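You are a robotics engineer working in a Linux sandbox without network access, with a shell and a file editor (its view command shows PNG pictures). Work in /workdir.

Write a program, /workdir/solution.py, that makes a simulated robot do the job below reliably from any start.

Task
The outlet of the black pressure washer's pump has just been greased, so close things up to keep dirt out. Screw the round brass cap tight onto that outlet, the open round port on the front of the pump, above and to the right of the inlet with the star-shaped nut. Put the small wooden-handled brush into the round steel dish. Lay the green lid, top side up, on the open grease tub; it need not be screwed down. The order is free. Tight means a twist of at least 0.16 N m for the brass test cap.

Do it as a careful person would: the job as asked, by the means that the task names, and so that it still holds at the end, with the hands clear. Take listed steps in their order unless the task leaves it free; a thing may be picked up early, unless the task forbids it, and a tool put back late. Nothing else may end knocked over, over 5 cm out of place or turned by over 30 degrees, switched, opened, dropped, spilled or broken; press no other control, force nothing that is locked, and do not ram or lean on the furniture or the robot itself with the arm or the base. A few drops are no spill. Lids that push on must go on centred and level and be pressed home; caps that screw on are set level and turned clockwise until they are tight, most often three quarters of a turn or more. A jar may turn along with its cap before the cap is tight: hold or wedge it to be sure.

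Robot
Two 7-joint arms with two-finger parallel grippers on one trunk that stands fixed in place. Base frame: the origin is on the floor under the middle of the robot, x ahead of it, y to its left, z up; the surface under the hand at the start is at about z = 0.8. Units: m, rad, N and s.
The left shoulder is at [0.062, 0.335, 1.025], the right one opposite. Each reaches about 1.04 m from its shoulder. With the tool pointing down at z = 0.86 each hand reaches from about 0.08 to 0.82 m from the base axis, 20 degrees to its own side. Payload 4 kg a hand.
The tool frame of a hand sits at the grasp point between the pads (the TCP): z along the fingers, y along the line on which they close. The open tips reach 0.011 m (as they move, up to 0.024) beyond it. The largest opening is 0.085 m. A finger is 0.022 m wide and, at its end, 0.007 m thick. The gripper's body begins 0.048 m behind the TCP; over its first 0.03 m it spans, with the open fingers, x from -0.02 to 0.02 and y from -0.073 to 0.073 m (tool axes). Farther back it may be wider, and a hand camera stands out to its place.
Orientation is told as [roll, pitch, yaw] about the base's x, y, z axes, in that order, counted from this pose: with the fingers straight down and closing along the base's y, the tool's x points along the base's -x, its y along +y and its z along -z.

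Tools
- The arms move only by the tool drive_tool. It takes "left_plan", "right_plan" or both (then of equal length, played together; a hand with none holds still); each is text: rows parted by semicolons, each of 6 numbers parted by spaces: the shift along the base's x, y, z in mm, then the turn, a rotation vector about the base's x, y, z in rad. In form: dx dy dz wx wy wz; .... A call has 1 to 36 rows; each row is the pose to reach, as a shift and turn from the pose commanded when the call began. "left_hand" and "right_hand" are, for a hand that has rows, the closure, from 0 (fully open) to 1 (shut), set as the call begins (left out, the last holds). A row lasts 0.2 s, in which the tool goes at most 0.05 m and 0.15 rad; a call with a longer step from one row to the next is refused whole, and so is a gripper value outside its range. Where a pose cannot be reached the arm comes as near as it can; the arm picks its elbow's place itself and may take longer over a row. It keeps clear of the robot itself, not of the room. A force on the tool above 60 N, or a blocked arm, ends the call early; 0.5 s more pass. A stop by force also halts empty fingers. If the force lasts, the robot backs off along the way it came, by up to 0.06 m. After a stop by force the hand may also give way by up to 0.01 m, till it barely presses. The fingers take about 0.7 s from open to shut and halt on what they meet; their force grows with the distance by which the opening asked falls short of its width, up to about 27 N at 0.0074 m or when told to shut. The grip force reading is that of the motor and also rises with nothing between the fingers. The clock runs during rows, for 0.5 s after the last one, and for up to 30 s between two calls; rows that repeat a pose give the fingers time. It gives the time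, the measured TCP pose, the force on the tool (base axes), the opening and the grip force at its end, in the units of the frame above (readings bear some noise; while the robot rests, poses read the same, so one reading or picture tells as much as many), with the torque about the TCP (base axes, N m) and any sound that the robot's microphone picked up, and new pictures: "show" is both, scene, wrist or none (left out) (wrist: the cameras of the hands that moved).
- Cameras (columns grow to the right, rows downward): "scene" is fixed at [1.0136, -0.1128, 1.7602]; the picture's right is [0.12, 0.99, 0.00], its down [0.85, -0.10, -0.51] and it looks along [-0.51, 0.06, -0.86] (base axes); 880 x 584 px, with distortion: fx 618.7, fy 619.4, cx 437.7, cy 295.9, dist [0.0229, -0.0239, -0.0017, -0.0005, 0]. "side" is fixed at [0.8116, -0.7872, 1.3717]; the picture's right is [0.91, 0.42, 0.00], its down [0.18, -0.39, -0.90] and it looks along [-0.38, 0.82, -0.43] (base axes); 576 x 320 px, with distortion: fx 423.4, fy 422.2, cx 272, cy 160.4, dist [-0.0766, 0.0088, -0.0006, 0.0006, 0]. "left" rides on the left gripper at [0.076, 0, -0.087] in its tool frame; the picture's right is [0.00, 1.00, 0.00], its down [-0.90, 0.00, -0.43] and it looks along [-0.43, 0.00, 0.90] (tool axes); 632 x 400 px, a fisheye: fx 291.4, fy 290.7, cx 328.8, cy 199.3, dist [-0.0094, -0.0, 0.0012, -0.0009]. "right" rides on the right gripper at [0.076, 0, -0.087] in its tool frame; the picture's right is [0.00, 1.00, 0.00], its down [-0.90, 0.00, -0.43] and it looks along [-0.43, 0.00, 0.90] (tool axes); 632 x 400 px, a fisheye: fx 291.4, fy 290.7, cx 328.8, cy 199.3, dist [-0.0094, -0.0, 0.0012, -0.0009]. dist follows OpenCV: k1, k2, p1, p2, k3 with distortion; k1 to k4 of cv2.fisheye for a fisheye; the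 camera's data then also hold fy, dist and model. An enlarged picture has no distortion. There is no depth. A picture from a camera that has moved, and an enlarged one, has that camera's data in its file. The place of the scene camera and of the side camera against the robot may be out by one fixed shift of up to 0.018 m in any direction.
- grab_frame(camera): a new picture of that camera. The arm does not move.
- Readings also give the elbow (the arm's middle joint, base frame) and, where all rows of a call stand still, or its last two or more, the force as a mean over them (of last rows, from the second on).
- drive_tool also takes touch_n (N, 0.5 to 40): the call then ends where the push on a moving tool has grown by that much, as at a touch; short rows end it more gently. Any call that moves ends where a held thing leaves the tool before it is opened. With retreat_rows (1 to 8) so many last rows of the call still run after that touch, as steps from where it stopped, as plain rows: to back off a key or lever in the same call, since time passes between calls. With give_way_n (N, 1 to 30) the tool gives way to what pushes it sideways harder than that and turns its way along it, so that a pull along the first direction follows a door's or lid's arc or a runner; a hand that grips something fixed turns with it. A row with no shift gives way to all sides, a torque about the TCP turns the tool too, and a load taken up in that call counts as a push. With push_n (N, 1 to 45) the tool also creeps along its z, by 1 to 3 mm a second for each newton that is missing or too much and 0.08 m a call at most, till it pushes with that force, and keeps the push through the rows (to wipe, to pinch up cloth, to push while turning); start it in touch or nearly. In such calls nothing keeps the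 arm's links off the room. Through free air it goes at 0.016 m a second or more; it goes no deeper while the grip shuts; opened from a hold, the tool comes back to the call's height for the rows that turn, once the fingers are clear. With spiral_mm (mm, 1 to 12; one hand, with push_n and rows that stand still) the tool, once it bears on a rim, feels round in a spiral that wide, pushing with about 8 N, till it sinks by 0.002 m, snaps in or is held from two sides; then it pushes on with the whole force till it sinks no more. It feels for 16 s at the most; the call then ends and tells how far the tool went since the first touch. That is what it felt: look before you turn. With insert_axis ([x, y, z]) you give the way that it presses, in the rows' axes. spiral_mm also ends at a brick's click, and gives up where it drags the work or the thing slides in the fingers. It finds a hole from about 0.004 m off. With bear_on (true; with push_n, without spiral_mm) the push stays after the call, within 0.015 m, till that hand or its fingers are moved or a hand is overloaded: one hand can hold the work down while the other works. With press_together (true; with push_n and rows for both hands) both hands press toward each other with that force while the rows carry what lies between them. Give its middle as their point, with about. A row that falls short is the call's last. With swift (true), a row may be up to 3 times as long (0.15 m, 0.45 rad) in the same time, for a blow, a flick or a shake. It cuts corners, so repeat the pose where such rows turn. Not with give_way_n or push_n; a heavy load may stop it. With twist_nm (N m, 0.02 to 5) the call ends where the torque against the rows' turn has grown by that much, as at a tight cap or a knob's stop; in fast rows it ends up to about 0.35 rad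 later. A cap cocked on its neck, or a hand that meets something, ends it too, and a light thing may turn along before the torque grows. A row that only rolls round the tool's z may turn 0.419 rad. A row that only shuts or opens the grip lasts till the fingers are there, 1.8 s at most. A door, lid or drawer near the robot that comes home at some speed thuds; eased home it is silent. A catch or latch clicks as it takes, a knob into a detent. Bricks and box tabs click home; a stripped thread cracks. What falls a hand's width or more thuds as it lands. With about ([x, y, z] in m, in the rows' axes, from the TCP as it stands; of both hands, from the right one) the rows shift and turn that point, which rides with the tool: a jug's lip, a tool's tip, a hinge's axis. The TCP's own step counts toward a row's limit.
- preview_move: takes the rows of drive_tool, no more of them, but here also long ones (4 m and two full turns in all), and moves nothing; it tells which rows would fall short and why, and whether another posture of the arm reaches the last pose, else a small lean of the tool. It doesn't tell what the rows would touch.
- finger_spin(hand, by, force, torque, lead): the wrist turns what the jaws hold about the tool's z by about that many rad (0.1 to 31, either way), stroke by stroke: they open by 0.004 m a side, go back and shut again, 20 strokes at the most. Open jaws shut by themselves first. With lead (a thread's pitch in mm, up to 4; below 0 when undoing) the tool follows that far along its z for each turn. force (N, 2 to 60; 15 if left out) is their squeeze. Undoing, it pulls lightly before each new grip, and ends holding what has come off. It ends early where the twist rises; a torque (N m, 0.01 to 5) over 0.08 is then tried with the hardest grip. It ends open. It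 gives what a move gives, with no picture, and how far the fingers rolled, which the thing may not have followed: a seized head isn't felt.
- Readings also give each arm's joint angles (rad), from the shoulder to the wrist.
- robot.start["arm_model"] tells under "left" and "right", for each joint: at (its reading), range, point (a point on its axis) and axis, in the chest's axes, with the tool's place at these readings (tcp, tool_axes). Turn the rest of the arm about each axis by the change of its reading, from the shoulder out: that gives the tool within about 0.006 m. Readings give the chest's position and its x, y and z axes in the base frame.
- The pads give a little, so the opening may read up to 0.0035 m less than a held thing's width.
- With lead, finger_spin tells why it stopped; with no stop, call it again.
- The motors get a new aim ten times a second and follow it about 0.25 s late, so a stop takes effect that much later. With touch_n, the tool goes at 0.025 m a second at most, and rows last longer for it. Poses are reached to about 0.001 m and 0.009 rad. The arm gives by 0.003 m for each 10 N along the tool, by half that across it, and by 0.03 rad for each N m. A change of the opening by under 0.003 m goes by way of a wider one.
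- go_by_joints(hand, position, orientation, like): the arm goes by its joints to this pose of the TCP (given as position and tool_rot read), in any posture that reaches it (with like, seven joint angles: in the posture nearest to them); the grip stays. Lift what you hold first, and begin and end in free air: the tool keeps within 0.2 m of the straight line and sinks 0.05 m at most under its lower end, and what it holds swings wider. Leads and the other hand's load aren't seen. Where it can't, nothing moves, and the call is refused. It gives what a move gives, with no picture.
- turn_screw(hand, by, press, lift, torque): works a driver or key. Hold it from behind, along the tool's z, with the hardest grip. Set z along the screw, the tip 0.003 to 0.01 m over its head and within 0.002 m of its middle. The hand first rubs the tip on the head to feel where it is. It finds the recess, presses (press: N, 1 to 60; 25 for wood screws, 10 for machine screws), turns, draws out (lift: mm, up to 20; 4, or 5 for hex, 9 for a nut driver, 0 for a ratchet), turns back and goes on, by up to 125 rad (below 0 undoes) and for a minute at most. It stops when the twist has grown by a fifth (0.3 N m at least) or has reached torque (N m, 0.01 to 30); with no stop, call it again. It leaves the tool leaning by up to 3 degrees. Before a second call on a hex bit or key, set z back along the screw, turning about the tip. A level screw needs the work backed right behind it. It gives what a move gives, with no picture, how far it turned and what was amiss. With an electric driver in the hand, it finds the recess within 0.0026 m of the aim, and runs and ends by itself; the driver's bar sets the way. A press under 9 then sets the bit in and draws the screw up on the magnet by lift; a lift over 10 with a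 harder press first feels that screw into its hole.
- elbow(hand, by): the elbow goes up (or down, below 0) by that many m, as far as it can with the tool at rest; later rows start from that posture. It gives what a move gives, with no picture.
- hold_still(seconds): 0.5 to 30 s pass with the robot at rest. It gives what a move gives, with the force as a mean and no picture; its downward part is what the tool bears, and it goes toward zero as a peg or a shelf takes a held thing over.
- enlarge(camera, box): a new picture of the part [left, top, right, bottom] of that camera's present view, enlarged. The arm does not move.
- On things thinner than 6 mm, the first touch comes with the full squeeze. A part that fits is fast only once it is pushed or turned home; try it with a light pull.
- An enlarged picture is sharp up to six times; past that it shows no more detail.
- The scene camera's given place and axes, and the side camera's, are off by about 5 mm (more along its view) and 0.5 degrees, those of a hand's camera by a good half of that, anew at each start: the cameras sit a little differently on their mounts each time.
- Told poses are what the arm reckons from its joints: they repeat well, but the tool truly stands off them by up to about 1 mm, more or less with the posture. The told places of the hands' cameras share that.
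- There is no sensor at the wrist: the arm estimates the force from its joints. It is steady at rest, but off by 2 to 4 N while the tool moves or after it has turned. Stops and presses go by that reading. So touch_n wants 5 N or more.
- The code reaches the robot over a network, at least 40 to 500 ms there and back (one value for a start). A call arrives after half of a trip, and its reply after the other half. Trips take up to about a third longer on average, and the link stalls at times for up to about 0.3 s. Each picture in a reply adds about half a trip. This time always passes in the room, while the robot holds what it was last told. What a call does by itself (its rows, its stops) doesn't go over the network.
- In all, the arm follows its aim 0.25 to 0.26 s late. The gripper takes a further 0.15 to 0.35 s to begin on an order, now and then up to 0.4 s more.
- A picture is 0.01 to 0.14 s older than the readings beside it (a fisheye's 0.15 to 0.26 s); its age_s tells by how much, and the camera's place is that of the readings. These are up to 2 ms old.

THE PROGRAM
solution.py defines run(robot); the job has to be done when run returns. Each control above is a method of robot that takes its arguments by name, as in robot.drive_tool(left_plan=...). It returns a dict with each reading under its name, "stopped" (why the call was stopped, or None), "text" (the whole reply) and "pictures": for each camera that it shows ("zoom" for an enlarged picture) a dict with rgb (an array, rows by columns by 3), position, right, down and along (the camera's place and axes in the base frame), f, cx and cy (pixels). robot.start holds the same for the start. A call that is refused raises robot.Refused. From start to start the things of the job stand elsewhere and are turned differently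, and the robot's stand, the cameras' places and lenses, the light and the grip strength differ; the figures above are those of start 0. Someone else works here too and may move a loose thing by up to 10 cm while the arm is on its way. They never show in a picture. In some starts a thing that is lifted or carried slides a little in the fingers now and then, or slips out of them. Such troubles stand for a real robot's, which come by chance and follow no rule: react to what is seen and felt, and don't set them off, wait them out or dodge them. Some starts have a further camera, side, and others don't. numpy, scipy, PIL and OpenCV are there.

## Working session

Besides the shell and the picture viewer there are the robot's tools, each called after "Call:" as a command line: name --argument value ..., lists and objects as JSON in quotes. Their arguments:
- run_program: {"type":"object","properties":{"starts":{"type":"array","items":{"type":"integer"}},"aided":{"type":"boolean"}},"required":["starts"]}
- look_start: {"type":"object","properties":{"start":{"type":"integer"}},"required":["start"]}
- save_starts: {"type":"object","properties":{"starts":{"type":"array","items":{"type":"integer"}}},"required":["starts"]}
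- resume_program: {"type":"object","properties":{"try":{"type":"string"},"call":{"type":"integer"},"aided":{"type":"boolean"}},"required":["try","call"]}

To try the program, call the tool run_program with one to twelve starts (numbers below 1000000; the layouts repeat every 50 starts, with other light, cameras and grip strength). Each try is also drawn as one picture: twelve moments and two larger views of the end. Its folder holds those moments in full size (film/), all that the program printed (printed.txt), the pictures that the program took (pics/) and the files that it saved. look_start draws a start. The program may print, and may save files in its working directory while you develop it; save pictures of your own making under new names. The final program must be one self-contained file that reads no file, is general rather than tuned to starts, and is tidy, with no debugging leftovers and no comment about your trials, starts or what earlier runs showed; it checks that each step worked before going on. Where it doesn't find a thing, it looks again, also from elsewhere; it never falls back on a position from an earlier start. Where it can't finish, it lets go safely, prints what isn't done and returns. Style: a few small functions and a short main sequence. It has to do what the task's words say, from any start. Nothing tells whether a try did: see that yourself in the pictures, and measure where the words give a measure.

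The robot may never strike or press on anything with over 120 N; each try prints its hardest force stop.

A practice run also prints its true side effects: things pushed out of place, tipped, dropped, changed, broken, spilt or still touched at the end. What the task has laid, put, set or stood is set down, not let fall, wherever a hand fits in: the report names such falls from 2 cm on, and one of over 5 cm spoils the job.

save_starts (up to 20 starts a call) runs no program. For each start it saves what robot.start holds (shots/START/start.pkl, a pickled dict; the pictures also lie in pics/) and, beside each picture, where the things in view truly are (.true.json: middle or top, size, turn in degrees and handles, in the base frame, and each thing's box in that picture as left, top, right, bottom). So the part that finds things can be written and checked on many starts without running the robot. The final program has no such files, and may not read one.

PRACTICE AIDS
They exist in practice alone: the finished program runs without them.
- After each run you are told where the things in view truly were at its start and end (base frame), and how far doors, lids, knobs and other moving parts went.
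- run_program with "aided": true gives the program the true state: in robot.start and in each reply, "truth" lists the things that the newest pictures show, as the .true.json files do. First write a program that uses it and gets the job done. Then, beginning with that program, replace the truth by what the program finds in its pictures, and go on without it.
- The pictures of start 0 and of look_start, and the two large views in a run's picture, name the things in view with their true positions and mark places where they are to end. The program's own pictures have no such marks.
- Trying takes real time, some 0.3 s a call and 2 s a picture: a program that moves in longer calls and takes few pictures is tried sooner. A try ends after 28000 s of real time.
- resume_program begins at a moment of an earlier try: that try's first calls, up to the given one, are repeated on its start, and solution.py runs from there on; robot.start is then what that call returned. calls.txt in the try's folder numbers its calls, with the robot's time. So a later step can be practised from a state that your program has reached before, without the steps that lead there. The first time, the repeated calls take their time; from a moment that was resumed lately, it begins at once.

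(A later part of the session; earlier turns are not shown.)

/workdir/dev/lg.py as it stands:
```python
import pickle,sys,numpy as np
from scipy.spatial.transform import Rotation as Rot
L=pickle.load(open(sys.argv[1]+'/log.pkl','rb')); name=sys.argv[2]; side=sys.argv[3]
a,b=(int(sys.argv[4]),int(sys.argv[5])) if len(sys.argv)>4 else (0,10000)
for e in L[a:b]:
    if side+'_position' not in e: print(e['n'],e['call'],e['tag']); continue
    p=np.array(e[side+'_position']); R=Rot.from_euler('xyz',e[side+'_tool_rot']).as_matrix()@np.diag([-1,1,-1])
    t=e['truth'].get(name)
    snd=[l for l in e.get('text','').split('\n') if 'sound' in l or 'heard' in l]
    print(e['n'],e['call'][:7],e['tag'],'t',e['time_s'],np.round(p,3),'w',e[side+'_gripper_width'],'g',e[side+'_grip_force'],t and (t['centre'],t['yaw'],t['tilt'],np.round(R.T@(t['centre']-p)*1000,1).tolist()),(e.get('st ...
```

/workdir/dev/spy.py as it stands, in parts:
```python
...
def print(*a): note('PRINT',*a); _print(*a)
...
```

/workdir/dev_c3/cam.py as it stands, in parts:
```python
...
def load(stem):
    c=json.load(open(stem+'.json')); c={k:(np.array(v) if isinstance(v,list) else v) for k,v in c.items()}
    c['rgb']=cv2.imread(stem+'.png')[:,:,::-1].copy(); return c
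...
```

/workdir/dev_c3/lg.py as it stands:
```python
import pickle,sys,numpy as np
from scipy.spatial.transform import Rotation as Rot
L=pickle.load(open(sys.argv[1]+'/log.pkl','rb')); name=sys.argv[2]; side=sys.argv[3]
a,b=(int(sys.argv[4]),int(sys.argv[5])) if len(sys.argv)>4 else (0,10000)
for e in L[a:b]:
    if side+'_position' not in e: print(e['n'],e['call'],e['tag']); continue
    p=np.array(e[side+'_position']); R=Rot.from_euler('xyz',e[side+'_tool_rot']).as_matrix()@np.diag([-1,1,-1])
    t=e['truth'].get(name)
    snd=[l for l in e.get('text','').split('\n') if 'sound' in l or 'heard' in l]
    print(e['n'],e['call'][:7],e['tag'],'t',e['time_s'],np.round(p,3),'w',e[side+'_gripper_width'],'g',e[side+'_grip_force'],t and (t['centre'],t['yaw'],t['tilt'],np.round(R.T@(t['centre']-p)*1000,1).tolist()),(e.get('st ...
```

Call:
run_program --starts '[50,53,56,62,65,72,74,75,76,77,78,79]' --aided true

```text
start 50: the program ran to its end; ended at 385 s after 126 calls; force stops 0; side effects: none; picture: runs/024_start50/film.png
truly, at the start (base frame, m): small grease brush middle [0.536, -0.135, 0.804], turned 82.0 degrees; parts dish top [0.353, -0.213, 0.814], turned 177.0 degrees; pressure washer middle [0.774, -0.125, 0.929], turned -90.0 degrees; lid of the grease tub middle [0.397, 0.284, 0.805], turned 148.0 degrees; tub of silicone grease middle [0.614, 0.209, 0.82], turned 137.0 degrees; steel parts dish middle [0.353, -0.213, 0.821], turned 177.0 degrees; brass test cap middle [0.42, -0.02, 0.809], turned -90.0 degrees; hose nipple for the inlet middle [0.535, 0.23, 0.821], turned -90.0 degrees
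truly, at the end (base frame, m): small grease brush middle [0.355, -0.221, 0.833], turned 90.0 degrees; parts dish top [0.353, -0.213, 0.814], turned 177.0 degrees; pressure washer middle [0.774, -0.125, 0.929], turned -90.0 degrees; lid of the grease tub middle [0.614, 0.209, 0.839], turned 147.0 degrees; tub of silicone grease middle [0.614, 0.209, 0.82], turned 137.0 degrees; cotton-tipped drying swab middle [0.6, -0.525, 0.804], turned -90.0 degrees; washer switch middle [0.684, -0.222, 0.929], turned to 0.0 degrees (shut 0.0, open 90.0); hose nipple for the inlet middle [0.535, 0.23, 0.821], turned -90.0 degrees; steel parts dish middle [0.353, -0.213, 0.821], turned 177.0 degrees; blue rag middle [0.642, 0.396, 0.804], its own corners [[0.505, 0.496, 0.803], [0.546, 0.26, 0.804], [0.779, 0.301, 0.803], [0.743, 0.53, 0.803]], 100% lying open; motor fan middle [0.774, -0.301, 0.918], turned to -0.0 degrees (shut 0.0, open 360.0)
truly, parts that move: washer switch turns from 0 (shut) to 90 (open) degrees: 0 at the start, 0 to 0 on the way, 0 at the end; motor fan turns from 0 (shut) to 360 (open) degrees: 0 at the start, 0 to 0 on the way, -0 at the end; washer hood turns from 0 (shut) to 100 (open) degrees: -0 at the start, -0 to -0 on the way, -0 at the end; pressure knob turns from 0 (shut) to 270 (open) degrees: 0 at the start, 0 to 0 on the way, 0 at the end; inlet swivel nut turns from 0 (shut) to 360 (open) degrees: -0 at the start, -0 to -0 on the way, 0 at the end; upper middle drawer of the work bench slides from 0 (shut) to 360 (open) mm: 0 at the start, 0 to 0 on the way, 0 at the end; upper right drawer of the work bench slides from 0 (shut) to 360 (open) mm: 0 at the start, 0 to 0 on the way, 0 at the end; upper left drawer of the work bench slides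 from 0 (shut) to 360 (open) mm: 0 at the start, 0 to 0 on the way, 0 at the end
All done.

start 53: the program ran to its end; ended at 441 s after 145 calls; force stops 0; side effects: none; picture: runs/024_start53/film.png
truly, at the start (base frame, m): small grease brush middle [0.586, -0.135, 0.804], turned 82.0 degrees; parts dish top [0.459, -0.19, 0.814], turned 172.0 degrees; pressure washer middle [0.824, -0.125, 0.929], turned -90.0 degrees; lid of the grease tub middle [0.444, 0.291, 0.805], turned -179.0 degrees; tub of silicone grease middle [0.513, 0.072, 0.82], turned -127.0 degrees; steel parts dish middle [0.459, -0.19, 0.821], turned 172.0 degrees; brass test cap middle [0.47, -0.02, 0.809], turned -90.0 degrees
truly, at the end (base frame, m): small grease brush middle [0.459, -0.199, 0.833], turned 90.0 degrees; parts dish top [0.459, -0.19, 0.814], turned 172.0 degrees; pressure washer middle [0.824, -0.125, 0.929], turned -90.0 degrees; lid of the grease tub middle [0.513, 0.073, 0.839], turned -179.0 degrees; tub of silicone grease middle [0.513, 0.073, 0.82], turned -127.0 degrees; steel parts dish middle [0.459, -0.19, 0.821], turned 172.0 degrees; hose nipple for the inlet middle [0.585, 0.23, 0.821], turned -90.0 degrees; cotton-tipped drying swab middle [0.65, -0.525, 0.804], turned -90.0 degrees; washer switch middle [0.734, -0.222, 0.929], turned to 0.0 degrees (shut 0.0, open 90.0); blue rag middle [0.692, 0.396, 0.804], its own corners [[0.555, 0.496, 0.803], [0.596, 0.26, 0.804], [0.829, 0.301, 0.803], [0.793, 0.53, 0.803]], 100% lying open
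truly, parts that move: washer switch turns from 0 (shut) to 90 (open) degrees: 0 at the start, 0 to 0 on the way, 0 at the end; washer hood turns from 0 (shut) to 100 (open) degrees: -0 at the start, -0 to -0 on the way, -0 at the end; pressure knob turns from 0 (shut) to 270 (open) degrees: 0 at the start, 0 to 0 on the way, 0 at the end; inlet swivel nut turns from 0 (shut) to 360 (open) degrees: -0 at the start, -0 to -0 on the way, 0 at the end; upper middle drawer of the work bench slides from 0 (shut) to 360 (open) mm: 0 at the start, 0 to 0 on the way, 0 at the end; motor fan turns from 0 (shut) to 360 (open) degrees: 0 at the start, 0 to 0 on the way, 0 at the end; lower middle drawer of the work bench slides from 0 (shut) to 360 (open) mm: 0 at the start, 0 to 0 on the way, 0 at the end; upper left drawer of the work bench slides from 0 (shut) to 360 (open) mm: 0 at the start, 0 to 0 on the way, 0 at the end
Trying again: the brush has been moved
All done.

start 56: the program ran to its end; ended at 362 s after 127 calls; force stops 0; side effects: none; picture: runs/024_start56/film.png
truly, at the start (base frame, m): small grease brush middle [0.536, -0.185, 0.804], turned 82.0 degrees; parts dish top [0.32, -0.309, 0.814], turned -49.0 degrees; pressure washer middle [0.774, -0.174, 0.929], turned -90.0 degrees; lid of the grease tub middle [0.503, 0.037, 0.805], turned -36.0 degrees; tub of silicone grease middle [0.354, 0.195, 0.82], turned 12.0 degrees; steel parts dish middle [0.32, -0.309, 0.821], turned -49.0 degrees; brass test cap middle [0.42, -0.07, 0.809], turned -90.0 degrees; hose nipple for the inlet middle [0.535, 0.18, 0.821], turned -90.0 degrees
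truly, at the end (base frame, m): small grease brush middle [0.321, -0.318, 0.833], turned 90.0 degrees; parts dish top [0.32, -0.309, 0.814], turned -49.0 degrees; pressure washer middle [0.774, -0.174, 0.929], turned -90.0 degrees; lid of the grease tub middle [0.355, 0.195, 0.839], turned -36.0 degrees; tub of silicone grease middle [0.355, 0.195, 0.82], turned 12.0 degrees; steel parts dish middle [0.32, -0.309, 0.821], turned -49.0 degrees; washer switch middle [0.684, -0.272, 0.929], turned to 0.0 degrees (shut 0.0, open 90.0); cotton-tipped drying swab middle [0.6, -0.575, 0.804], turned -90.0 degrees; blue rag middle [0.641, 0.346, 0.804], its own corners [[0.505, 0.446, 0.803], [0.546, 0.21, 0.804], [0.779, 0.251, 0.803], [0.743, 0.48, 0.803]], 100% lying open; motor fan middle [0.774, -0.351, 0.918], turned to 0.0 degrees (shut 0.0, open 360.0); hose nipple for the inlet middle [0.535, 0.18, 0.821], turned -90.0 degrees; washer hood middle [0.76, -0.195, 1.023], turned to -0.0 degrees (shut 0.0, open 100.0); bent steel pick middle [0.617, -0.192, 0.805], turned 86.0 degrees
truly, parts that move: washer switch turns from 0 (shut) to 90 (open) degrees: 0 at the start, 0 to 0 on the way, 0 at the end; motor fan turns from 0 (shut) to 360 (open) degrees: 0 at the start, 0 to 0 on the way, 0 at the end; washer hood turns from 0 (shut) to 100 (open) degrees: -0 at the start, -0 to -0 on the way, -0 at the end; pressure knob turns from 0 (shut) to 270 (open) degrees: 0 at the start, 0 to 0 on the way, 0 at the end; inlet swivel nut turns from 0 (shut) to 360 (open) degrees: -0 at the start, -0 to -0 on the way, 0 at the end; upper middle drawer of the work bench slides from 0 (shut) to 360 (open) mm: 0 at the start, 0 to 0 on the way, 0 at the end; upper right drawer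 of the work bench slides from 0 (shut) to 360 (open) mm: 0 at the start, 0 to 0 on the way, 0 at the end; lower middle drawer of the work bench slides from 0 (shut) to 360 (open) mm: 0 at the start, 0 to 0 on the way, 0 at the end
All done.

start 62: the program ran to its end; ended at 394 s after 128 calls; force stops 0; side effects: none; picture: runs/024_start62/film.png
truly, at the start (base frame, m): small grease brush middle [0.586, -0.185, 0.804], turned 82.0 degrees; parts dish top [0.475, -0.308, 0.814], turned 92.0 degrees; pressure washer middle [0.824, -0.175, 0.929], turned -90.0 degrees; lid of the grease tub middle [0.495, 0.119, 0.805], turned -43.0 degrees; tub of silicone grease middle [0.394, -0.037, 0.82], turned -143.0 degrees; steel parts dish middle [0.475, -0.308, 0.821], turned 92.0 degrees; brass test cap middle [0.47, -0.07, 0.809], turned -90.0 degrees; washer switch middle [0.734, -0.272, 0.929], turned to 0.0 degrees (shut 0.0, open 90.0)
truly, at the end (base frame, m): small grease brush middle [0.476, -0.317, 0.833], turned 90.0 degrees; parts dish top [0.475, -0.308, 0.814], turned 92.0 degrees; pressure washer middle [0.824, -0.175, 0.929], turned -90.0 degrees; lid of the grease tub middle [0.395, -0.038, 0.839], turned -42.0 degrees; tub of silicone grease middle [0.395, -0.038, 0.82], turned -143.0 degrees; steel parts dish middle [0.475, -0.308, 0.821], turned 92.0 degrees; washer switch middle [0.734, -0.272, 0.929], turned to 0.0 degrees (shut 0.0, open 90.0); cotton-tipped drying swab middle [0.65, -0.575, 0.804], turned -90.0 degrees
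truly, parts that move: washer switch turns from 0 (shut) to 90 (open) degrees: 0 at the start, 0 to 0 on the way, 0 at the end; washer hood turns from 0 (shut) to 100 (open) degrees: -0 at the start, -0 to -0 on the way, -0 at the end; inlet swivel nut turns from 0 (shut) to 360 (open) degrees: -0 at the start, -0 to -0 on the way, 0 at the end; pressure knob turns from 0 (shut) to 270 (open) degrees: 0 at the start, 0 to 0 on the way, 0 at the end; upper middle drawer of the work bench slides from 0 (shut) to 360 (open) mm: 0 at the start, 0 to 0 on the way, 0 at the end; motor fan turns from 0 (shut) to 360 (open) degrees: 0 at the start, 0 to 0 on the way, -0 at the end; upper right drawer of the work bench slides from 0 (shut) to 360 (open) mm: 0 at the start, 0 to 0 on the way, 0 at the end; upper left drawer of the work bench slides from 0 (shut) to 360 (open) mm: 0 at the start, 0 to 0 on the way, 0 at the end
All done.

start 65: the program ran to its end; ended at 475 s after 170 calls; force stops 0; side effects: none; picture: runs/024_start65/film.png
truly, at the start (base frame, m): small grease brush middle [0.586, -0.135, 0.804], turned 82.0 degrees; parts dish top [0.42, -0.173, 0.814], turned 105.0 degrees; pressure washer middle [0.824, -0.125, 0.929], turned -90.0 degrees; lid of the grease tub middle [0.432, 0.445, 0.805], turned -136.0 degrees; tub of silicone grease middle [0.335, 0.175, 0.82], turned -4.0 degrees; steel parts dish middle [0.42, -0.173, 0.821], turned 105.0 degrees; brass test cap middle [0.47, -0.02, 0.809], turned -90.0 degrees
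truly, at the end (base frame, m): small grease brush middle [0.421, -0.183, 0.833], turned 90.0 degrees; parts dish top [0.42, -0.173, 0.814], turned 105.0 degrees; pressure washer middle [0.824, -0.125, 0.929], turned -90.0 degrees; lid of the grease tub middle [0.336, 0.176, 0.839], turned -136.0 degrees; tub of silicone grease middle [0.336, 0.176, 0.82], turned -4.0 degrees; hose nipple for the inlet middle [0.585, 0.23, 0.821], turned -90.0 degrees; cotton-tipped drying swab middle [0.65, -0.525, 0.804], turned -90.0 degrees; steel parts dish middle [0.42, -0.173, 0.821], turned 105.0 degrees; washer switch middle [0.734, -0.222, 0.929], turned to 0.0 degrees (shut 0.0, open 90.0); blue rag middle [0.692, 0.396, 0.804], its own corners [[0.555, 0.496, 0.803], [0.596, 0.26, 0.804], [0.829, 0.301, 0.803], [0.793, 0.53, 0.803]], 100% lying open
truly, parts that move: washer switch turns from 0 (shut) to 90 (open) degrees: 0 at the start, 0 to 0 on the way, 0 at the end; washer hood turns from 0 (shut) to 100 (open) degrees: -0 at the start, -0 to -0 on the way, -0 at the end; pressure knob turns from 0 (shut) to 270 (open) degrees: 0 at the start, 0 to 0 on the way, 0 at the end; inlet swivel nut turns from 0 (shut) to 360 (open) degrees: -0 at the start, -0 to -0 on the way, 0 at the end; upper middle drawer of the work bench slides from 0 (shut) to 360 (open) mm: 0 at the start, 0 to 0 on the way, 0 at the end; lower middle drawer of the work bench slides from 0 (shut) to 360 (open) mm: 0 at the start, 0 to 0 on the way, 0 at the end; motor fan turns from 0 (shut) to 360 (open) degrees: 0 at the start, 0 to 0 on the way, -0 at the end; upper left drawer of the work bench slides from 0 (shut) to 360 (open) mm: 0 at the start, 0 to 0 on the way, 0 at the end
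Trying again: the brush has been moved
Trying again: the cap slipped out of the fingers
All done.

start 72: the program ran to its end; ended at 420 s after 126 calls; force stops 0; side effects: none; picture: runs/024_start72/film.png
truly, at the start (base frame, m): small grease brush middle [0.536, -0.235, 0.804], turned 82.0 degrees; parts dish top [0.385, -0.508, 0.814], turned 59.0 degrees; pressure washer middle [0.774, -0.225, 0.929], turned -90.0 degrees; lid of the grease tub middle [0.415, 0.109, 0.805], turned 125.0 degrees; tub of silicone grease middle [0.506, -0.004, 0.82], turned -100.0 degrees; washer switch middle [0.684, -0.322, 0.929], turned to 0.0 degrees (shut 0.0, open 90.0); brass test cap middle [0.42, -0.12, 0.809], turned -90.0 degrees; washer hood middle [0.76, -0.245, 1.023], turned to -0.0 degrees (shut 0.0, open 100.0)
truly, at the end (base frame, m): small grease brush middle [0.383, -0.516, 0.833], turned 75.0 degrees; parts dish top [0.385, -0.508, 0.814], turned 59.0 degrees; pressure washer middle [0.774, -0.225, 0.929], turned -90.0 degrees; lid of the grease tub middle [0.506, -0.004, 0.839], turned 125.0 degrees; tub of silicone grease middle [0.506, -0.004, 0.82], turned -100.0 degrees; steel parts dish middle [0.385, -0.508, 0.821], turned 59.0 degrees; washer switch middle [0.684, -0.322, 0.929], turned to 0.0 degrees (shut 0.0, open 90.0); washer hood middle [0.76, -0.245, 1.023], turned to -0.0 degrees (shut 0.0, open 100.0); bent steel pick middle [0.617, -0.242, 0.805], turned 86.0 degrees; motor fan middle [0.774, -0.401, 0.918], turned to 0.0 degrees (shut 0.0, open 360.0); blue rag middle [0.642, 0.296, 0.804], its own corners [[0.505, 0.396, 0.803], [0.546, 0.16, 0.804], [0.779, 0.201, 0.803], [0.743, 0.43, 0.803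]], 100% lying open; cotton-tipped drying swab middle [0.6, -0.625, 0.804], turned -90.0 degrees
truly, parts that move: washer switch turns from 0 (shut) to 90 (open) degrees: 0 at the start, 0 to 0 on the way, 0 at the end; washer hood turns from 0 (shut) to 100 (open) degrees: -0 at the start, -0 to -0 on the way, -0 at the end; motor fan turns from 0 (shut) to 360 (open) degrees: 0 at the start, 0 to 0 on the way, 0 at the end; pressure knob turns from 0 (shut) to 270 (open) degrees: 0 at the start, 0 to 0 on the way, 0 at the end; inlet swivel nut turns from 0 (shut) to 360 (open) degrees: -0 at the start, -0 to -0 on the way, 0 at the end; upper middle drawer of the work bench slides from 0 (shut) to 360 (open) mm: 0 at the start, 0 to 0 on the way, 0 at the end; release sleeve of the hose coupler slides from 0 (shut) to 5 (open) mm: -0 at the start, -0 to -0 on the way, -0 at the end; upper right drawer of the work bench slides from 0 (shut) to 360 (open) mm: 0 at the start, 0 to 0 on the way, 0 at the end
All done.

start 74: the program ran to its end; ended at 386 s after 126 calls; force stops 0; side effects: none; picture: runs/024_start74/film.png
truly, at the start (base frame, m): small grease brush middle [0.636, -0.235, 0.804], turned 82.0 degrees; parts dish top [0.494, -0.513, 0.814], turned -86.0 degrees; pressure washer middle [0.874, -0.224, 0.929], turned -90.0 degrees; lid of the grease tub middle [0.4, 0.146, 0.805], turned -96.0 degrees; tub of silicone grease middle [0.493, -0.032, 0.82], turned 9.0 degrees; brass test cap middle [0.52, -0.12, 0.809], turned -90.0 degrees; hose nipple for the inlet middle [0.635, 0.13, 0.821], turned -90.0 degrees
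truly, at the end (base frame, m): small grease brush middle [0.492, -0.522, 0.833], turned 75.0 degrees; parts dish top [0.494, -0.513, 0.814], turned -86.0 degrees; pressure washer middle [0.874, -0.224, 0.929], turned -90.0 degrees; lid of the grease tub middle [0.493, -0.032, 0.839], turned -51.0 degrees; tub of silicone grease middle [0.493, -0.032, 0.82], turned 9.0 degrees; steel parts dish middle [0.494, -0.513, 0.821], turned -86.0 degrees; washer switch middle [0.784, -0.322, 0.929], turned to 0.0 degrees (shut 0.0, open 90.0)
truly, parts that move: washer switch turns from 0 (shut) to 90 (open) degrees: 0 at the start, 0 to 0 on the way, 0 at the end; upper middle drawer of the work bench slides from 0 (shut) to 360 (open) mm: 0 at the start, 0 to 0 on the way, 0 at the end; inlet swivel nut turns from 0 (shut) to 360 (open) degrees: -0 at the start, -0 to -0 on the way, 0 at the end; pressure knob turns from 0 (shut) to 270 (open) degrees: 0 at the start, 0 to 0 on the way, 0 at the end; washer hood turns from 0 (shut) to 100 (open) degrees: -0 at the start, -0 to -0 on the way, -0 at the end; upper right drawer of the work bench slides from 0 (shut) to 360 (open) mm: 0 at the start, 0 to 0 on the way, 0 at the end; motor fan turns from 0 (shut) to 360 (open) degrees: 0 at the start, 0 to 0 on the way, -0 at the end; lower right drawer of the work bench slides from 0 (shut) to 360 (open) mm: 0 at the start, 0 to 0 on the way, 0 at the end
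All done.

start 75: the program ran to its end; ended at 582 s after 214 calls; force stops 0; side effects: none; picture: runs/024_start75/film.png
truly, at the start (base frame, m): small grease brush middle [0.586, -0.135, 0.804], turned 82.0 degrees; parts dish top [0.413, -0.295, 0.814], turned -146.0 degrees; pressure washer middle [0.824, -0.125, 0.929], turned -90.0 degrees; lid of the grease tub middle [0.39, 0.442, 0.805], turned -162.0 degrees; tub of silicone grease middle [0.375, 0.047, 0.82], turned 56.0 degrees; steel parts dish middle [0.413, -0.295, 0.821], turned -146.0 degrees; brass test cap middle [0.47, -0.02, 0.809], turned -90.0 degrees
truly, at the end (base frame, m): small grease brush middle [0.414, -0.304, 0.833], turned 90.0 degrees; parts dish top [0.413, -0.295, 0.814], turned -146.0 degrees; pressure washer middle [0.824, -0.125, 0.929], turned -90.0 degrees; lid of the grease tub middle [0.375, 0.048, 0.839], turned -166.0 degrees; tub of silicone grease middle [0.375, 0.048, 0.82], turned 56.0 degrees; steel parts dish middle [0.413, -0.295, 0.821], turned -146.0 degrees; hose nipple for the inlet middle [0.585, 0.23, 0.821], turned -90.0 degrees; cotton-tipped drying swab middle [0.65, -0.525, 0.804], turned -90.0 degrees; washer switch middle [0.734, -0.222, 0.929], turned to 0.0 degrees (shut 0.0, open 90.0); blue rag middle [0.692, 0.396, 0.804], its own corners [[0.555, 0.496, 0.803], [0.596, 0.26, 0.804], [0.829, 0.301, 0.803], [0.793, 0.53, 0.803]], 100% lying open
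truly, parts that move: washer switch turns from 0 (shut) to 90 (open) degrees: 0 at the start, 0 to 0 on the way, 0 at the end; washer hood turns from 0 (shut) to 100 (open) degrees: -0 at the start, -0 to -0 on the way, -0 at the end; pressure knob turns from 0 (shut) to 270 (open) degrees: 0 at the start, 0 to 0 on the way, 0 at the end; inlet swivel nut turns from 0 (shut) to 360 (open) degrees: -0 at the start, -0 to -0 on the way, -0 at the end; upper middle drawer of the work bench slides from 0 (shut) to 360 (open) mm: 0 at the start, 0 to 0 on the way, 0 at the end; upper right drawer of the work bench slides from 0 (shut) to 360 (open) mm: 0 at the start, 0 to 0 on the way, 0 at the end; motor fan turns from 0 (shut) to 360 (open) degrees: 0 at the start, 0 to 0 on the way, -0 at the end; upper left drawer of the work bench slides from 0 (shut) to 360 (open) mm: 0 at the start, 0 to 0 on the way, 0 at the end
Trying again: the cap did not take the thread
Trying again: the cap slipped out of the fingers
Trying again: the cap slipped out of the fingers
All done.

start 76: the program ran to its end; ended at 496 s after 162 calls; force stops 0; side effects: none; picture: runs/024_start76/film.png
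truly, at the start (base frame, m): small grease brush middle [0.586, -0.185, 0.804], turned 82.0 degrees; parts dish top [0.404, -0.26, 0.814], turned -72.0 degrees; pressure washer middle [0.824, -0.175, 0.929], turned -90.0 degrees; lid of the grease tub middle [0.394, 0.174, 0.805], turned 125.0 degrees; tub of silicone grease middle [0.534, 0.081, 0.82], turned -26.0 degrees; steel parts dish middle [0.404, -0.26, 0.821], turned -72.0 degrees; brass test cap middle [0.47, -0.07, 0.809], turned -90.0 degrees; hose nipple for the inlet middle [0.585, 0.18, 0.821], turned -90.0 degrees
truly, at the end (base frame, m): small grease brush middle [0.403, -0.269, 0.833], turned 90.0 degrees; parts dish top [0.404, -0.26, 0.814], turned -72.0 degrees; pressure washer middle [0.824, -0.175, 0.929], turned -90.0 degrees; lid of the grease tub middle [0.534, 0.081, 0.839], turned 140.0 degrees; tub of silicone grease middle [0.534, 0.081, 0.82], turned -26.0 degrees; steel parts dish middle [0.404, -0.26, 0.821], turned -72.0 degrees; washer switch middle [0.734, -0.272, 0.929], turned to 0.0 degrees (shut 0.0, open 90.0); cotton-tipped drying swab middle [0.65, -0.575, 0.804], turned -90.0 degrees; blue rag middle [0.692, 0.346, 0.804], its own corners [[0.555, 0.446, 0.803], [0.596, 0.21, 0.804], [0.829, 0.251, 0.803], [0.793, 0.48, 0.803]], 100% lying open
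truly, parts that move: washer switch turns from 0 (shut) to 90 (open) degrees: 0 at the start, 0 to 0 on the way, 0 at the end; washer hood turns from 0 (shut) to 100 (open) degrees: -0 at the start, -0 to -0 on the way, -0 at the end; inlet swivel nut turns from 0 (shut) to 360 (open) degrees: -0 at the start, -0 to -0 on the way, -0 at the end; pressure knob turns from 0 (shut) to 270 (open) degrees: 0 at the start, 0 to 0 on the way, 0 at the end; upper middle drawer of the work bench slides from 0 (shut) to 360 (open) mm: 0 at the start, 0 to 0 on the way, 0 at the end; upper right drawer of the work bench slides from 0 (shut) to 360 (open) mm: 0 at the start, 0 to 0 on the way, 0 at the end; lower middle drawer of the work bench slides from 0 (shut) to 360 (open) mm: 0 at the start, 0 to 0 on the way, 0 at the end; motor fan turns from 0 (shut) to 360 (open) degrees: 0 at the start, 0 to 0 on the way, -0 at the end
Trying again: the cap did not take the thread
All done.

start 77: the program ran to its end; ended at 428 s after 145 calls; force stops 0; side effects: none; picture: runs/024_start77/film.png
truly, at the start (base frame, m): small grease brush middle [0.586, -0.135, 0.804], turned 82.0 degrees; parts dish top [0.421, -0.288, 0.814], turned -8.0 degrees; pressure washer middle [0.824, -0.125, 0.929], turned -90.0 degrees; lid of the grease tub middle [0.447, 0.374, 0.805], turned 97.0 degrees; tub of silicone grease middle [0.491, 0.151, 0.82], turned -6.0 degrees; brass test cap middle [0.47, -0.02, 0.809], turned -90.0 degrees
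truly, at the end (base frame, m): small grease brush middle [0.417, -0.296, 0.833], turned 75.0 degrees; parts dish top [0.421, -0.288, 0.814], turned -8.0 degrees; pressure washer middle [0.824, -0.125, 0.929], turned -90.0 degrees; lid of the grease tub middle [0.491, 0.151, 0.839], turned 97.0 degrees; tub of silicone grease middle [0.491, 0.151, 0.82], turned -6.0 degrees; steel parts dish middle [0.421, -0.288, 0.821], turned -8.0 degrees; hose nipple for the inlet middle [0.585, 0.23, 0.821], turned -90.0 degrees; cotton-tipped drying swab middle [0.65, -0.525, 0.804], turned -90.0 degrees; washer switch middle [0.734, -0.222, 0.929], turned to 0.0 degrees (shut 0.0, open 90.0); blue rag middle [0.692, 0.396, 0.804], its own corners [[0.555, 0.496, 0.803], [0.596, 0.26, 0.804], [0.829, 0.301, 0.803], [0.793, 0.53, 0.803]], 100% lying open
truly, parts that move: washer switch turns from 0 (shut) to 90 (open) degrees: 0 at the start, 0 to 0 on the way, 0 at the end; washer hood turns from 0 (shut) to 100 (open) degrees: -0 at the start, -0 to -0 on the way, -0 at the end; pressure knob turns from 0 (shut) to 270 (open) degrees: 0 at the start, 0 to 0 on the way, 0 at the end; inlet swivel nut turns from 0 (shut) to 360 (open) degrees: -0 at the start, -0 to -0 on the way, 0 at the end; upper middle drawer of the work bench slides from 0 (shut) to 360 (open) mm: 0 at the start, 0 to 0 on the way, 0 at the end; upper right drawer of the work bench slides from 0 (shut) to 360 (open) mm: 0 at the start, 0 to 0 on the way, 0 at the end; motor fan turns from 0 (shut) to 360 (open) degrees: 0 at the start, 0 to 0 on the way, 0 at the end; upper left drawer of the work bench slides from 0 (shut) to 360 (open) mm: 0 at the start, 0 to 0 on the way, 0 at the end
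Trying again: the brush has been moved
All done.

start 78: the program ran to its end; ended at 399 s after 126 calls; force stops 0; side effects: none; picture: runs/024_start78/film.png
truly, at the start (base frame, m): small grease brush middle [0.636, -0.185, 0.804], turned 82.0 degrees; parts dish top [0.547, -0.458, 0.814], turned -176.0 degrees; pressure washer middle [0.874, -0.175, 0.929], turned -90.0 degrees; lid of the grease tub middle [0.383, 0.225, 0.805], turned -126.0 degrees; tub of silicone grease middle [0.466, 0.052, 0.82], turned 95.0 degrees; brass test cap middle [0.52, -0.07, 0.809], turned -90.0 degrees
truly, at the end (base frame, m): small grease brush middle [0.546, -0.466, 0.833], turned 75.0 degrees; parts dish top [0.547, -0.458, 0.814], turned -176.0 degrees; pressure washer middle [0.874, -0.175, 0.929], turned -90.0 degrees; lid of the grease tub middle [0.466, 0.052, 0.839], turned -126.0 degrees; tub of silicone grease middle [0.466, 0.052, 0.82], turned 95.0 degrees; steel parts dish middle [0.547, -0.458, 0.821], turned -176.0 degrees
truly, parts that move: washer switch turns from 0 (shut) to 90 (open) degrees: 0 at the start, 0 to 0 on the way, 0 at the end; washer hood turns from 0 (shut) to 100 (open) degrees: -0 at the start, -0 to -0 on the way, -0 at the end; upper middle drawer of the work bench slides from 0 (shut) to 360 (open) mm: 0 at the start, 0 to 0 on the way, 0 at the end; inlet swivel nut turns from 0 (shut) to 360 (open) degrees: -0 at the start, -0 to -0 on the way, -0 at the end; pressure knob turns from 0 (shut) to 270 (open) degrees: 0 at the start, 0 to 0 on the way, 0 at the end; upper right drawer of the work bench slides from 0 (shut) to 360 (open) mm: 0 at the start, 0 to 0 on the way, 0 at the end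; motor fan turns from 0 (shut) to 360 (open) degrees: 0 at the start, 0 to 0 on the way, 0 at the end; lower right drawer of the work bench slides from 0 (shut) to 360 (open) mm: 0 at the start, 0 to 0 on the way, 0 at the end
All done.

start 79: the program ran to its end; ended at 484 s after 175 calls; force stops 0; side effects: none; picture: runs/024_start79/film.png
truly, at the start (base frame, m): small grease brush middle [0.586, -0.185, 0.804], turned 82.0 degrees; parts dish top [0.461, -0.314, 0.814], turned -1.0 degrees; pressure washer middle [0.824, -0.175, 0.929], turned -90.0 degrees; lid of the grease tub middle [0.422, 0.053, 0.805], turned 115.0 degrees; tub of silicone grease middle [0.585, 0.084, 0.82], turned -77.0 degrees; steel parts dish middle [0.461, -0.314, 0.821], turned -1.0 degrees; brass test cap middle [0.47, -0.07, 0.809], turned -90.0 degrees
truly, at the end (base frame, m): small grease brush middle [0.462, -0.323, 0.833], turned 90.0 degrees; parts dish top [0.461, -0.314, 0.814], turned -1.0 degrees; pressure washer middle [0.824, -0.175, 0.929], turned -90.0 degrees; lid of the grease tub middle [0.586, 0.084, 0.839], turned 115.0 degrees; tub of silicone grease middle [0.586, 0.084, 0.82], turned -78.0 degrees; steel parts dish middle [0.461, -0.314, 0.821], turned -1.0 degrees; washer switch middle [0.734, -0.272, 0.929], turned to 0.0 degrees (shut 0.0, open 90.0); cotton-tipped drying swab middle [0.65, -0.575, 0.804], turned -90.0 degrees; blue rag middle [0.692, 0.346, 0.804], its own corners [[0.555, 0.446, 0.803], [0.596, 0.21, 0.804], [0.829, 0.251, 0.803], [0.793, 0.48, 0.803]], 100% lying open
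truly, parts that move: washer switch turns from 0 (shut) to 90 (open) degrees: 0 at the start, 0 to 0 on the way, 0 at the end; washer hood turns from 0 (shut) to 100 (open) degrees: -0 at the start, -0 to -0 on the way, -0 at the end; inlet swivel nut turns from 0 (shut) to 360 (open) degrees: -0 at the start, -0 to -0 on the way, 0 at the end; pressure knob turns from 0 (shut) to 270 (open) degrees: 0 at the start, 0 to 0 on the way, 0 at the end; upper middle drawer of the work bench slides from 0 (shut) to 360 (open) mm: 0 at the start, 0 to 0 on the way, 0 at the end; upper right drawer of the work bench slides from 0 (shut) to 360 (open) mm: 0 at the start, 0 to 0 on the way, 0 at the end; motor fan turns from 0 (shut) to 360 (open) degrees: 0 at the start, 0 to 0 on the way, 0 at the end; lower middle drawer of the work bench slides from 0 (shut) to 360 (open) mm: 0 at the start, 0 to 0 on the way, 0 at the end
Trying again: the cap slipped out of the fingers
Trying again: the cap slipped out of the fingers
All done.
```

```bash
cd /workdir; python dev/chk.py 'runs/024*' v
```

```text
024_start50 127 cap [ 3.  -0.5 -0. ] lid [ 0.  0. 19.] t0 brush [ 2. -8. 12.] [('10.35', 'the twist at the wrist rose ')]
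       54 stop stow_brush/fetch/pick/feel: stopped in row 34 (right hand): the force on the tool changed by as much as was asked; the commanded pose now
024_start53 146 cap [ 3.  -0.5 -0. ] lid [ 0.  0. 19.] t0 brush [ 0. -9. 12.] [('10.35', 'the twist at the wrist rose ')]
       55 pick brush 0.01 [-23.9 -84.1   3.5]
       62 measure brush 0.40 [ -9.  -77.8  -7.8]
       55 PRINT Trying again: the brush has been moved
024_start56 128 cap [ 3.  -1.5 -0. ] lid [ 0.  0. 19.] t0 brush [ 1. -9. 12.] [('10.35', 'the twist at the wrist rose ')]
024_start62 129 cap [ 3.  -0.5 -0. ] lid [ 0.  0. 19.] t0 brush [ 1. -9. 12.] [('10.35', 'the twist at the wrist rose ')]
024_start65 171 cap [ 3.  -0.5 -0. ] lid [ 0.  0. 19.] t0 brush [  1. -10.  12.] [('10.332', 'the twist at the wrist rose ')]
       56 pick brush 0.09 [ -9.4 -68.2   3.2]
       63 measure brush 0.41 [ -7.4 -68.7  -7. ]
       56 PRINT Trying again: the brush has been moved
       104 stop cap_outlet/fetch/pick/move: stopped in row 5 (right hand): the held thing left the tool; the commanded pose is now the measured one
       104 PRINT Trying again: the cap slipped out of the fingers
024_start72 127 cap [ 3.  -0.5 -0. ] lid [ 0.  0. 19.] t0 brush [-2. -8. 12.] [('10.35', 'the twist at the wrist rose ')]
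       54 stop stow_brush/fetch/pick/feel: stopped in row 34 (right hand): the force on the tool changed by as much as was asked; the commanded pose now
024_start74 127 cap [ 3.  -1.5 -0. ] lid [ 0.  0. 19.] t0 brush [-2. -9. 12.] [('11.694', 'the twist at the wrist rose ')]
024_start75 215 cap [ 3.  -0.5 -0. ] lid [ 0.  0. 19.] t0 brush [ 1. -9. 12.] [('10.35', 'the twist at the wrist rose ')]
       8 find_washer gauge 0.78 [22.5  3.5 -6.8]
       143 measure cap 0.43 [ 0.8 -0.4  1.9]
       143 measure cap 0.43 [ 0.8 -0.4  1.9]
       94 PRINT Trying again: the cap did not take the thread
       100 stop clear_hands/set_down/put/travel/skirt/move: stopped in row 11 (right hand): the held thing left the tool; the commanded pose is now the measu
       100 PRINT Trying again: the cap slipped out of the fingers
       125 stop cap_outlet/start_thread/travel/skirt/move: stopped in row 9 (right hand): the held thing left the tool; the commanded pose is now the measure
       125 PRINT Trying again: the cap slipped out of the fingers
024_start76 163 cap [ 3.  -0.5 -0. ] lid [ 0.  0. 19.] t0 brush [-1. -9. 12.] [('10.332', 'the twist at the wrist rose ')]
       117 pick cap 0.37 [-0.1  0.5  1.3]
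       93 PRINT Trying again: the cap did not take the thread
024_start77 146 cap [ 3.  -0.5 -0. ] lid [ 0.  0. 19.] t0 brush [-4. -8. 12.] [('12.13', 'the twist at the wrist rose ')]
       55 pick brush 0.00 [ 52.9 -62.   -0.9]
       62 measure brush 0.41 [ 22.1 -13.   34.6]
       55 PRINT Trying again: the brush has been moved
024_start78 127 cap [ 3.  -0.5 -0. ] lid [ 0.  0. 19.] t0 brush [-1. -8. 12.] [('10.804', 'the twist at the wrist rose ')]
024_start79 176 cap [ 3.  -0.5 -0. ] lid [ 0.  0. 19.] t0 brush [ 1. -9. 12.] [('10.35', 'the twist at the wrist rose ')]
       84 stop cap_outlet/fetch/pick/move: stopped in row 5 (right hand): the held thing left the tool; the commanded pose is now the measured one
       84 PRINT Trying again: the cap slipped out of the fingers
       108 PRINT Trying again: the cap slipped out of the fingers
       109 stop clear_hands: stopped in row 2 (right hand): the held thing left the tool; the commanded pose is now the measured one
```

```bash
cd /workdir; for s in 75 76; do grep -E "^ *(8|7[0-9]|8[0-9]|9[0-4]) " runs/024_start$s/notes.txt | uniq -w 30 | cut -c1-140; python dev/lg.py runs/024_start$s cap right 86 95 | cut -c1-190; done; python - <<'E'
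import pickle
for s in(75,76):
  L=pickle.load(open(f'/workdir/runs/024_start{s}/log.pkl','rb'))
  for e in L[88:95]:
    if 'right_position' in e: print(e['n'],e['right_position'],e['right_tool_rot'],e['right_wrist_force'],[l for l in e['text'].split('\n') if 'since' in l or 'sound' in l or 'gave' in l])
E
```

```text
  8 fit find_washer gauge 0.78 [0.8235, 0.0555, 1.0252] tilt 90.0 | err [22.5, 3.5, -6.8] true tilt None
 70 fit measure brush 0.82 [0.4134, -0.3239, 0.8375] tilt 102.1 | err [-0.6, 0.4, 0.2] true tilt 24
 70 fit stow_brush dish 0.65 [0.4128, -0.2953, 0.8398] tilt 0.0 | err [-0.2, -0.3, -0.2] true tilt 0
 73 fit look_at_outlet cap 0.01 [0.7781, 0.0046, 0.9542] tilt 90.0 | err [308.1, 24.6, 145.2] true tilt 0
 73 fit look_at_outlet outlet 0.73 [0.7515, -0.0021, 0.9666] tilt 90.0 | err [1.5, -0.6, 1.6] true tilt None
 79 fit measure cap 0.65 [0.4703, -0.0203, 0.8097] tilt 2.6 | err [0.3, -0.3, 0.7] true tilt 0
 82 fit pick cap 0.69 [0.47, -0.0209, 0.8101] tilt 2.6 | err [0.0, -0.9, 1.1] true tilt 0
 88 fit look_at_load cap 0.66 [0.724, -0.002, 0.9665] tilt 89.4 | err [1.0, 0.0, 1.5] true tilt 91
 90 stop cap_outlet/start_thread/press_in: stopped in row 3 (right hand): it sank and bears again, or is held from two sides; the commanded 
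 94 PRINT Trying again: the cap did not take the thread
86 drive_t cap_outlet/start_thread/travel/skirt/move t 212.8 [ 0.45 -0.08  0.95] w 0.03 g 36.0 ([0.449, -0.08, 0.933], -69.0, 1, [0.7, -0.4, 17.0]) 
87 drive_t cap_outlet/start_thread/travel/skirt/move t 216.8 [ 0.706 -0.002  0.966] w 0.0295 g 37.6 ([0.723, -0.002, 0.965], 97.0, 91, [1.1, -0.2, 16.8]) 
88 enlarge cap_outlet/start_thread/look_at_load/look
89 drive_t cap_outlet/start_thread/move t 219.2 [ 0.719 -0.002  0.967] w 0.0295 g 37.0 ([0.736, -0.002, 0.966], 104.0, 92, [0.8, 0.2, 16.8]) 
90 drive_t cap_outlet/start_thread/press_in t 233.2 [ 0.729 -0.002  0.968] w 0.0293 g 36.6 ([0.745, -0.002, 0.966], 45.0, 78, [1.5, -0.3, 15.9]) stopped in row 3 (right hand): it sank and be
91 drive_t cap_outlet/start_thread t 237.4 [ 0.733 -0.003  0.964] w 0.0288 g 36.3 ([0.749, -0.002, 0.965], -84.0, 92, [1.7, 0.5, 16.0]) 
92 drive_t cap_outlet/start_thread t 239.8 [ 0.726 -0.004  0.964] w 0.0288 g 36.7 ([0.742, -0.003, 0.965], -84.0, 92, [1.5, 0.5, 16.3]) 
93 drive_t cap_outlet/start_thread/move t 241.0 [ 0.709 -0.001  0.969] w 0.0288 g 37.1 ([0.725, 0.001, 0.97], -84.0, 92, [2.1, 0.1, 16.0]) 
94 drive_t cap_outlet/start_thread/move t 242.2 [ 0.71  -0.005  0.963] w 0.0288 g 37.0 ([0.726, -0.003, 0.964], -84.0, 92, [1.7, -0.0, 15.6]) 
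  8 fit find_washer gauge 0.80 [0.8079, 0.0011, 1.0313] tilt 90.0 | err [6.9, -0.9, -0.7] true tilt None
 70 fit measure brush 0.86 [0.4024, -0.2894, 0.839] tilt 102.7 | err [-0.6, -0.2, 1.5] true tilt 24
 70 fit stow_brush dish 0.71 [0.4036, -0.2601, 0.8404] tilt 0.0 | err [-0.4, -0.1, 0.4] true tilt 0
 73 fit look_at_outlet cap 0.01 [0.7677, -0.0529, 0.9666] tilt 90.0 | err [297.7, 17.1, 157.6] true tilt 0
 73 fit look_at_outlet outlet 0.73 [0.749, -0.0511, 0.9655] tilt 90.0 | err [-1.0, 0.4, 0.5] true tilt None
 79 fit measure cap 0.61 [0.4701, -0.0701, 0.8102] tilt 2.6 | err [0.1, -0.1, 1.2] true tilt 0
 82 fit pick cap 0.68 [0.4704, -0.0698, 0.8109] tilt 2.6 | err [0.4, 0.2, 1.9] true tilt 0
 88 fit look_at_load cap 0.69 [0.7209, -0.0511, 0.9659] tilt 88.8 | err [-0.1, 0.9, 0.9] true tilt 90
 93 PRINT Trying again: the cap did not take the thread
86 drive_t cap_outlet/start_thread/travel/skirt/move t 222.4 [ 0.45 -0.08  0.95] w 0.0288 g 27.4 ([0.449, -0.08, 0.932], -53.0, 0, [0.4, -0.3, 18.3]) 
87 drive_t cap_outlet/start_thread/travel/skirt/move t 226.6 [ 0.704 -0.051  0.965] w 0.0288 g 26.5 ([0.721, -0.052, 0.965], 90.0, 90, [0.0, -0.8, 17.4]) 
88 enlarge cap_outlet/start_thread/look_at_load/look
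89 drive_t cap_outlet/start_thread/move t 229.2 [ 0.718 -0.051  0.964] w 0.0288 g 26.8 ([0.736, -0.051, 0.964], 94.0, 91, [0.5, -0.2, 18.0]) 
90 drive_t cap_outlet/start_thread/press_in t 246.6 [ 0.723 -0.05   0.965] w 0.0288 g 26.8 ([0.741, -0.051, 0.965], 89.0, 90, [-0.1, -0.7, 17.9]) 
91 drive_t cap_outlet/start_thread t 250.9 [ 0.723 -0.049  0.968] w 0.0288 g 26.6 ([0.741, -0.05, 0.967], -90.0, 90, [-1.3, -0.6, 17.6]) 
92 drive_t cap_outlet/start_thread t 253.4 [ 0.714 -0.049  0.968] w 0.0288 g 26.7 ([0.732, -0.05, 0.967], -90.0, 90, [-1.4, -0.6, 17.8]) 
93 drive_t cap_outlet/start_thread/move t 254.7 [ 0.699 -0.049  0.968] w 0.0288 g 27.2 ([0.717, -0.05, 0.967], -90.0, 90, [-1.2, -0.6, 17.6]) 
94 grab_frame clear_hands/set_down/clear_spot/fixed_views
89 [0.7192, -0.0023, 0.9667] [3.096, -1.564, -3.093] [-1.1, -0.3, 1.4] []
90 [0.7291, -0.0017, 0.9677] [0.293, -1.559, -0.293] [-1.9, 0.3, 2.3] ['the right tool went since the first touch: [0.0052, 0.0005, 0.0007]']
91 [0.733, -0.0034, 0.9639] [1.567, 0.429, -1.569] [-9.2, -2.5, -2.2] []
92 [0.7257, -0.0043, 0.964] [1.566, 0.428, -1.566] [1.6, -2.9, -6.3] []
93 [0.709, -0.0011, 0.969] [1.576, 0.431, -1.555] [-1.9, -1.2, 0.4] []
94 [0.7104, -0.0046, 0.9634] [1.566, 0.428, -1.568] [-2.8, 0.0, 1.2] []
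89 [0.718, -0.0508, 0.9641] [2.976, -1.55, -2.975] [6.1, -3.1, -0.2] []
90 [0.7231, -0.0503, 0.9646] [2.323, -1.541, -2.324] [-2.3, -4.7, -2.2] ['the right tool went since the first touch: [0.0004, 0.0004, 0.0004]']
91 [0.7234, -0.0487, 0.9683] [1.557, 0.429, -1.6] [-10.7, -3.2, 2.6] []
92 [0.7142, -0.0486, 0.9683] [1.557, 0.431, -1.599] [-1.8, -1.8, 0.6] []
93 [0.6994, -0.0488, 0.9683] [1.557, 0.431, -1.599] [-3.5, -0.3, 0.8] []
```

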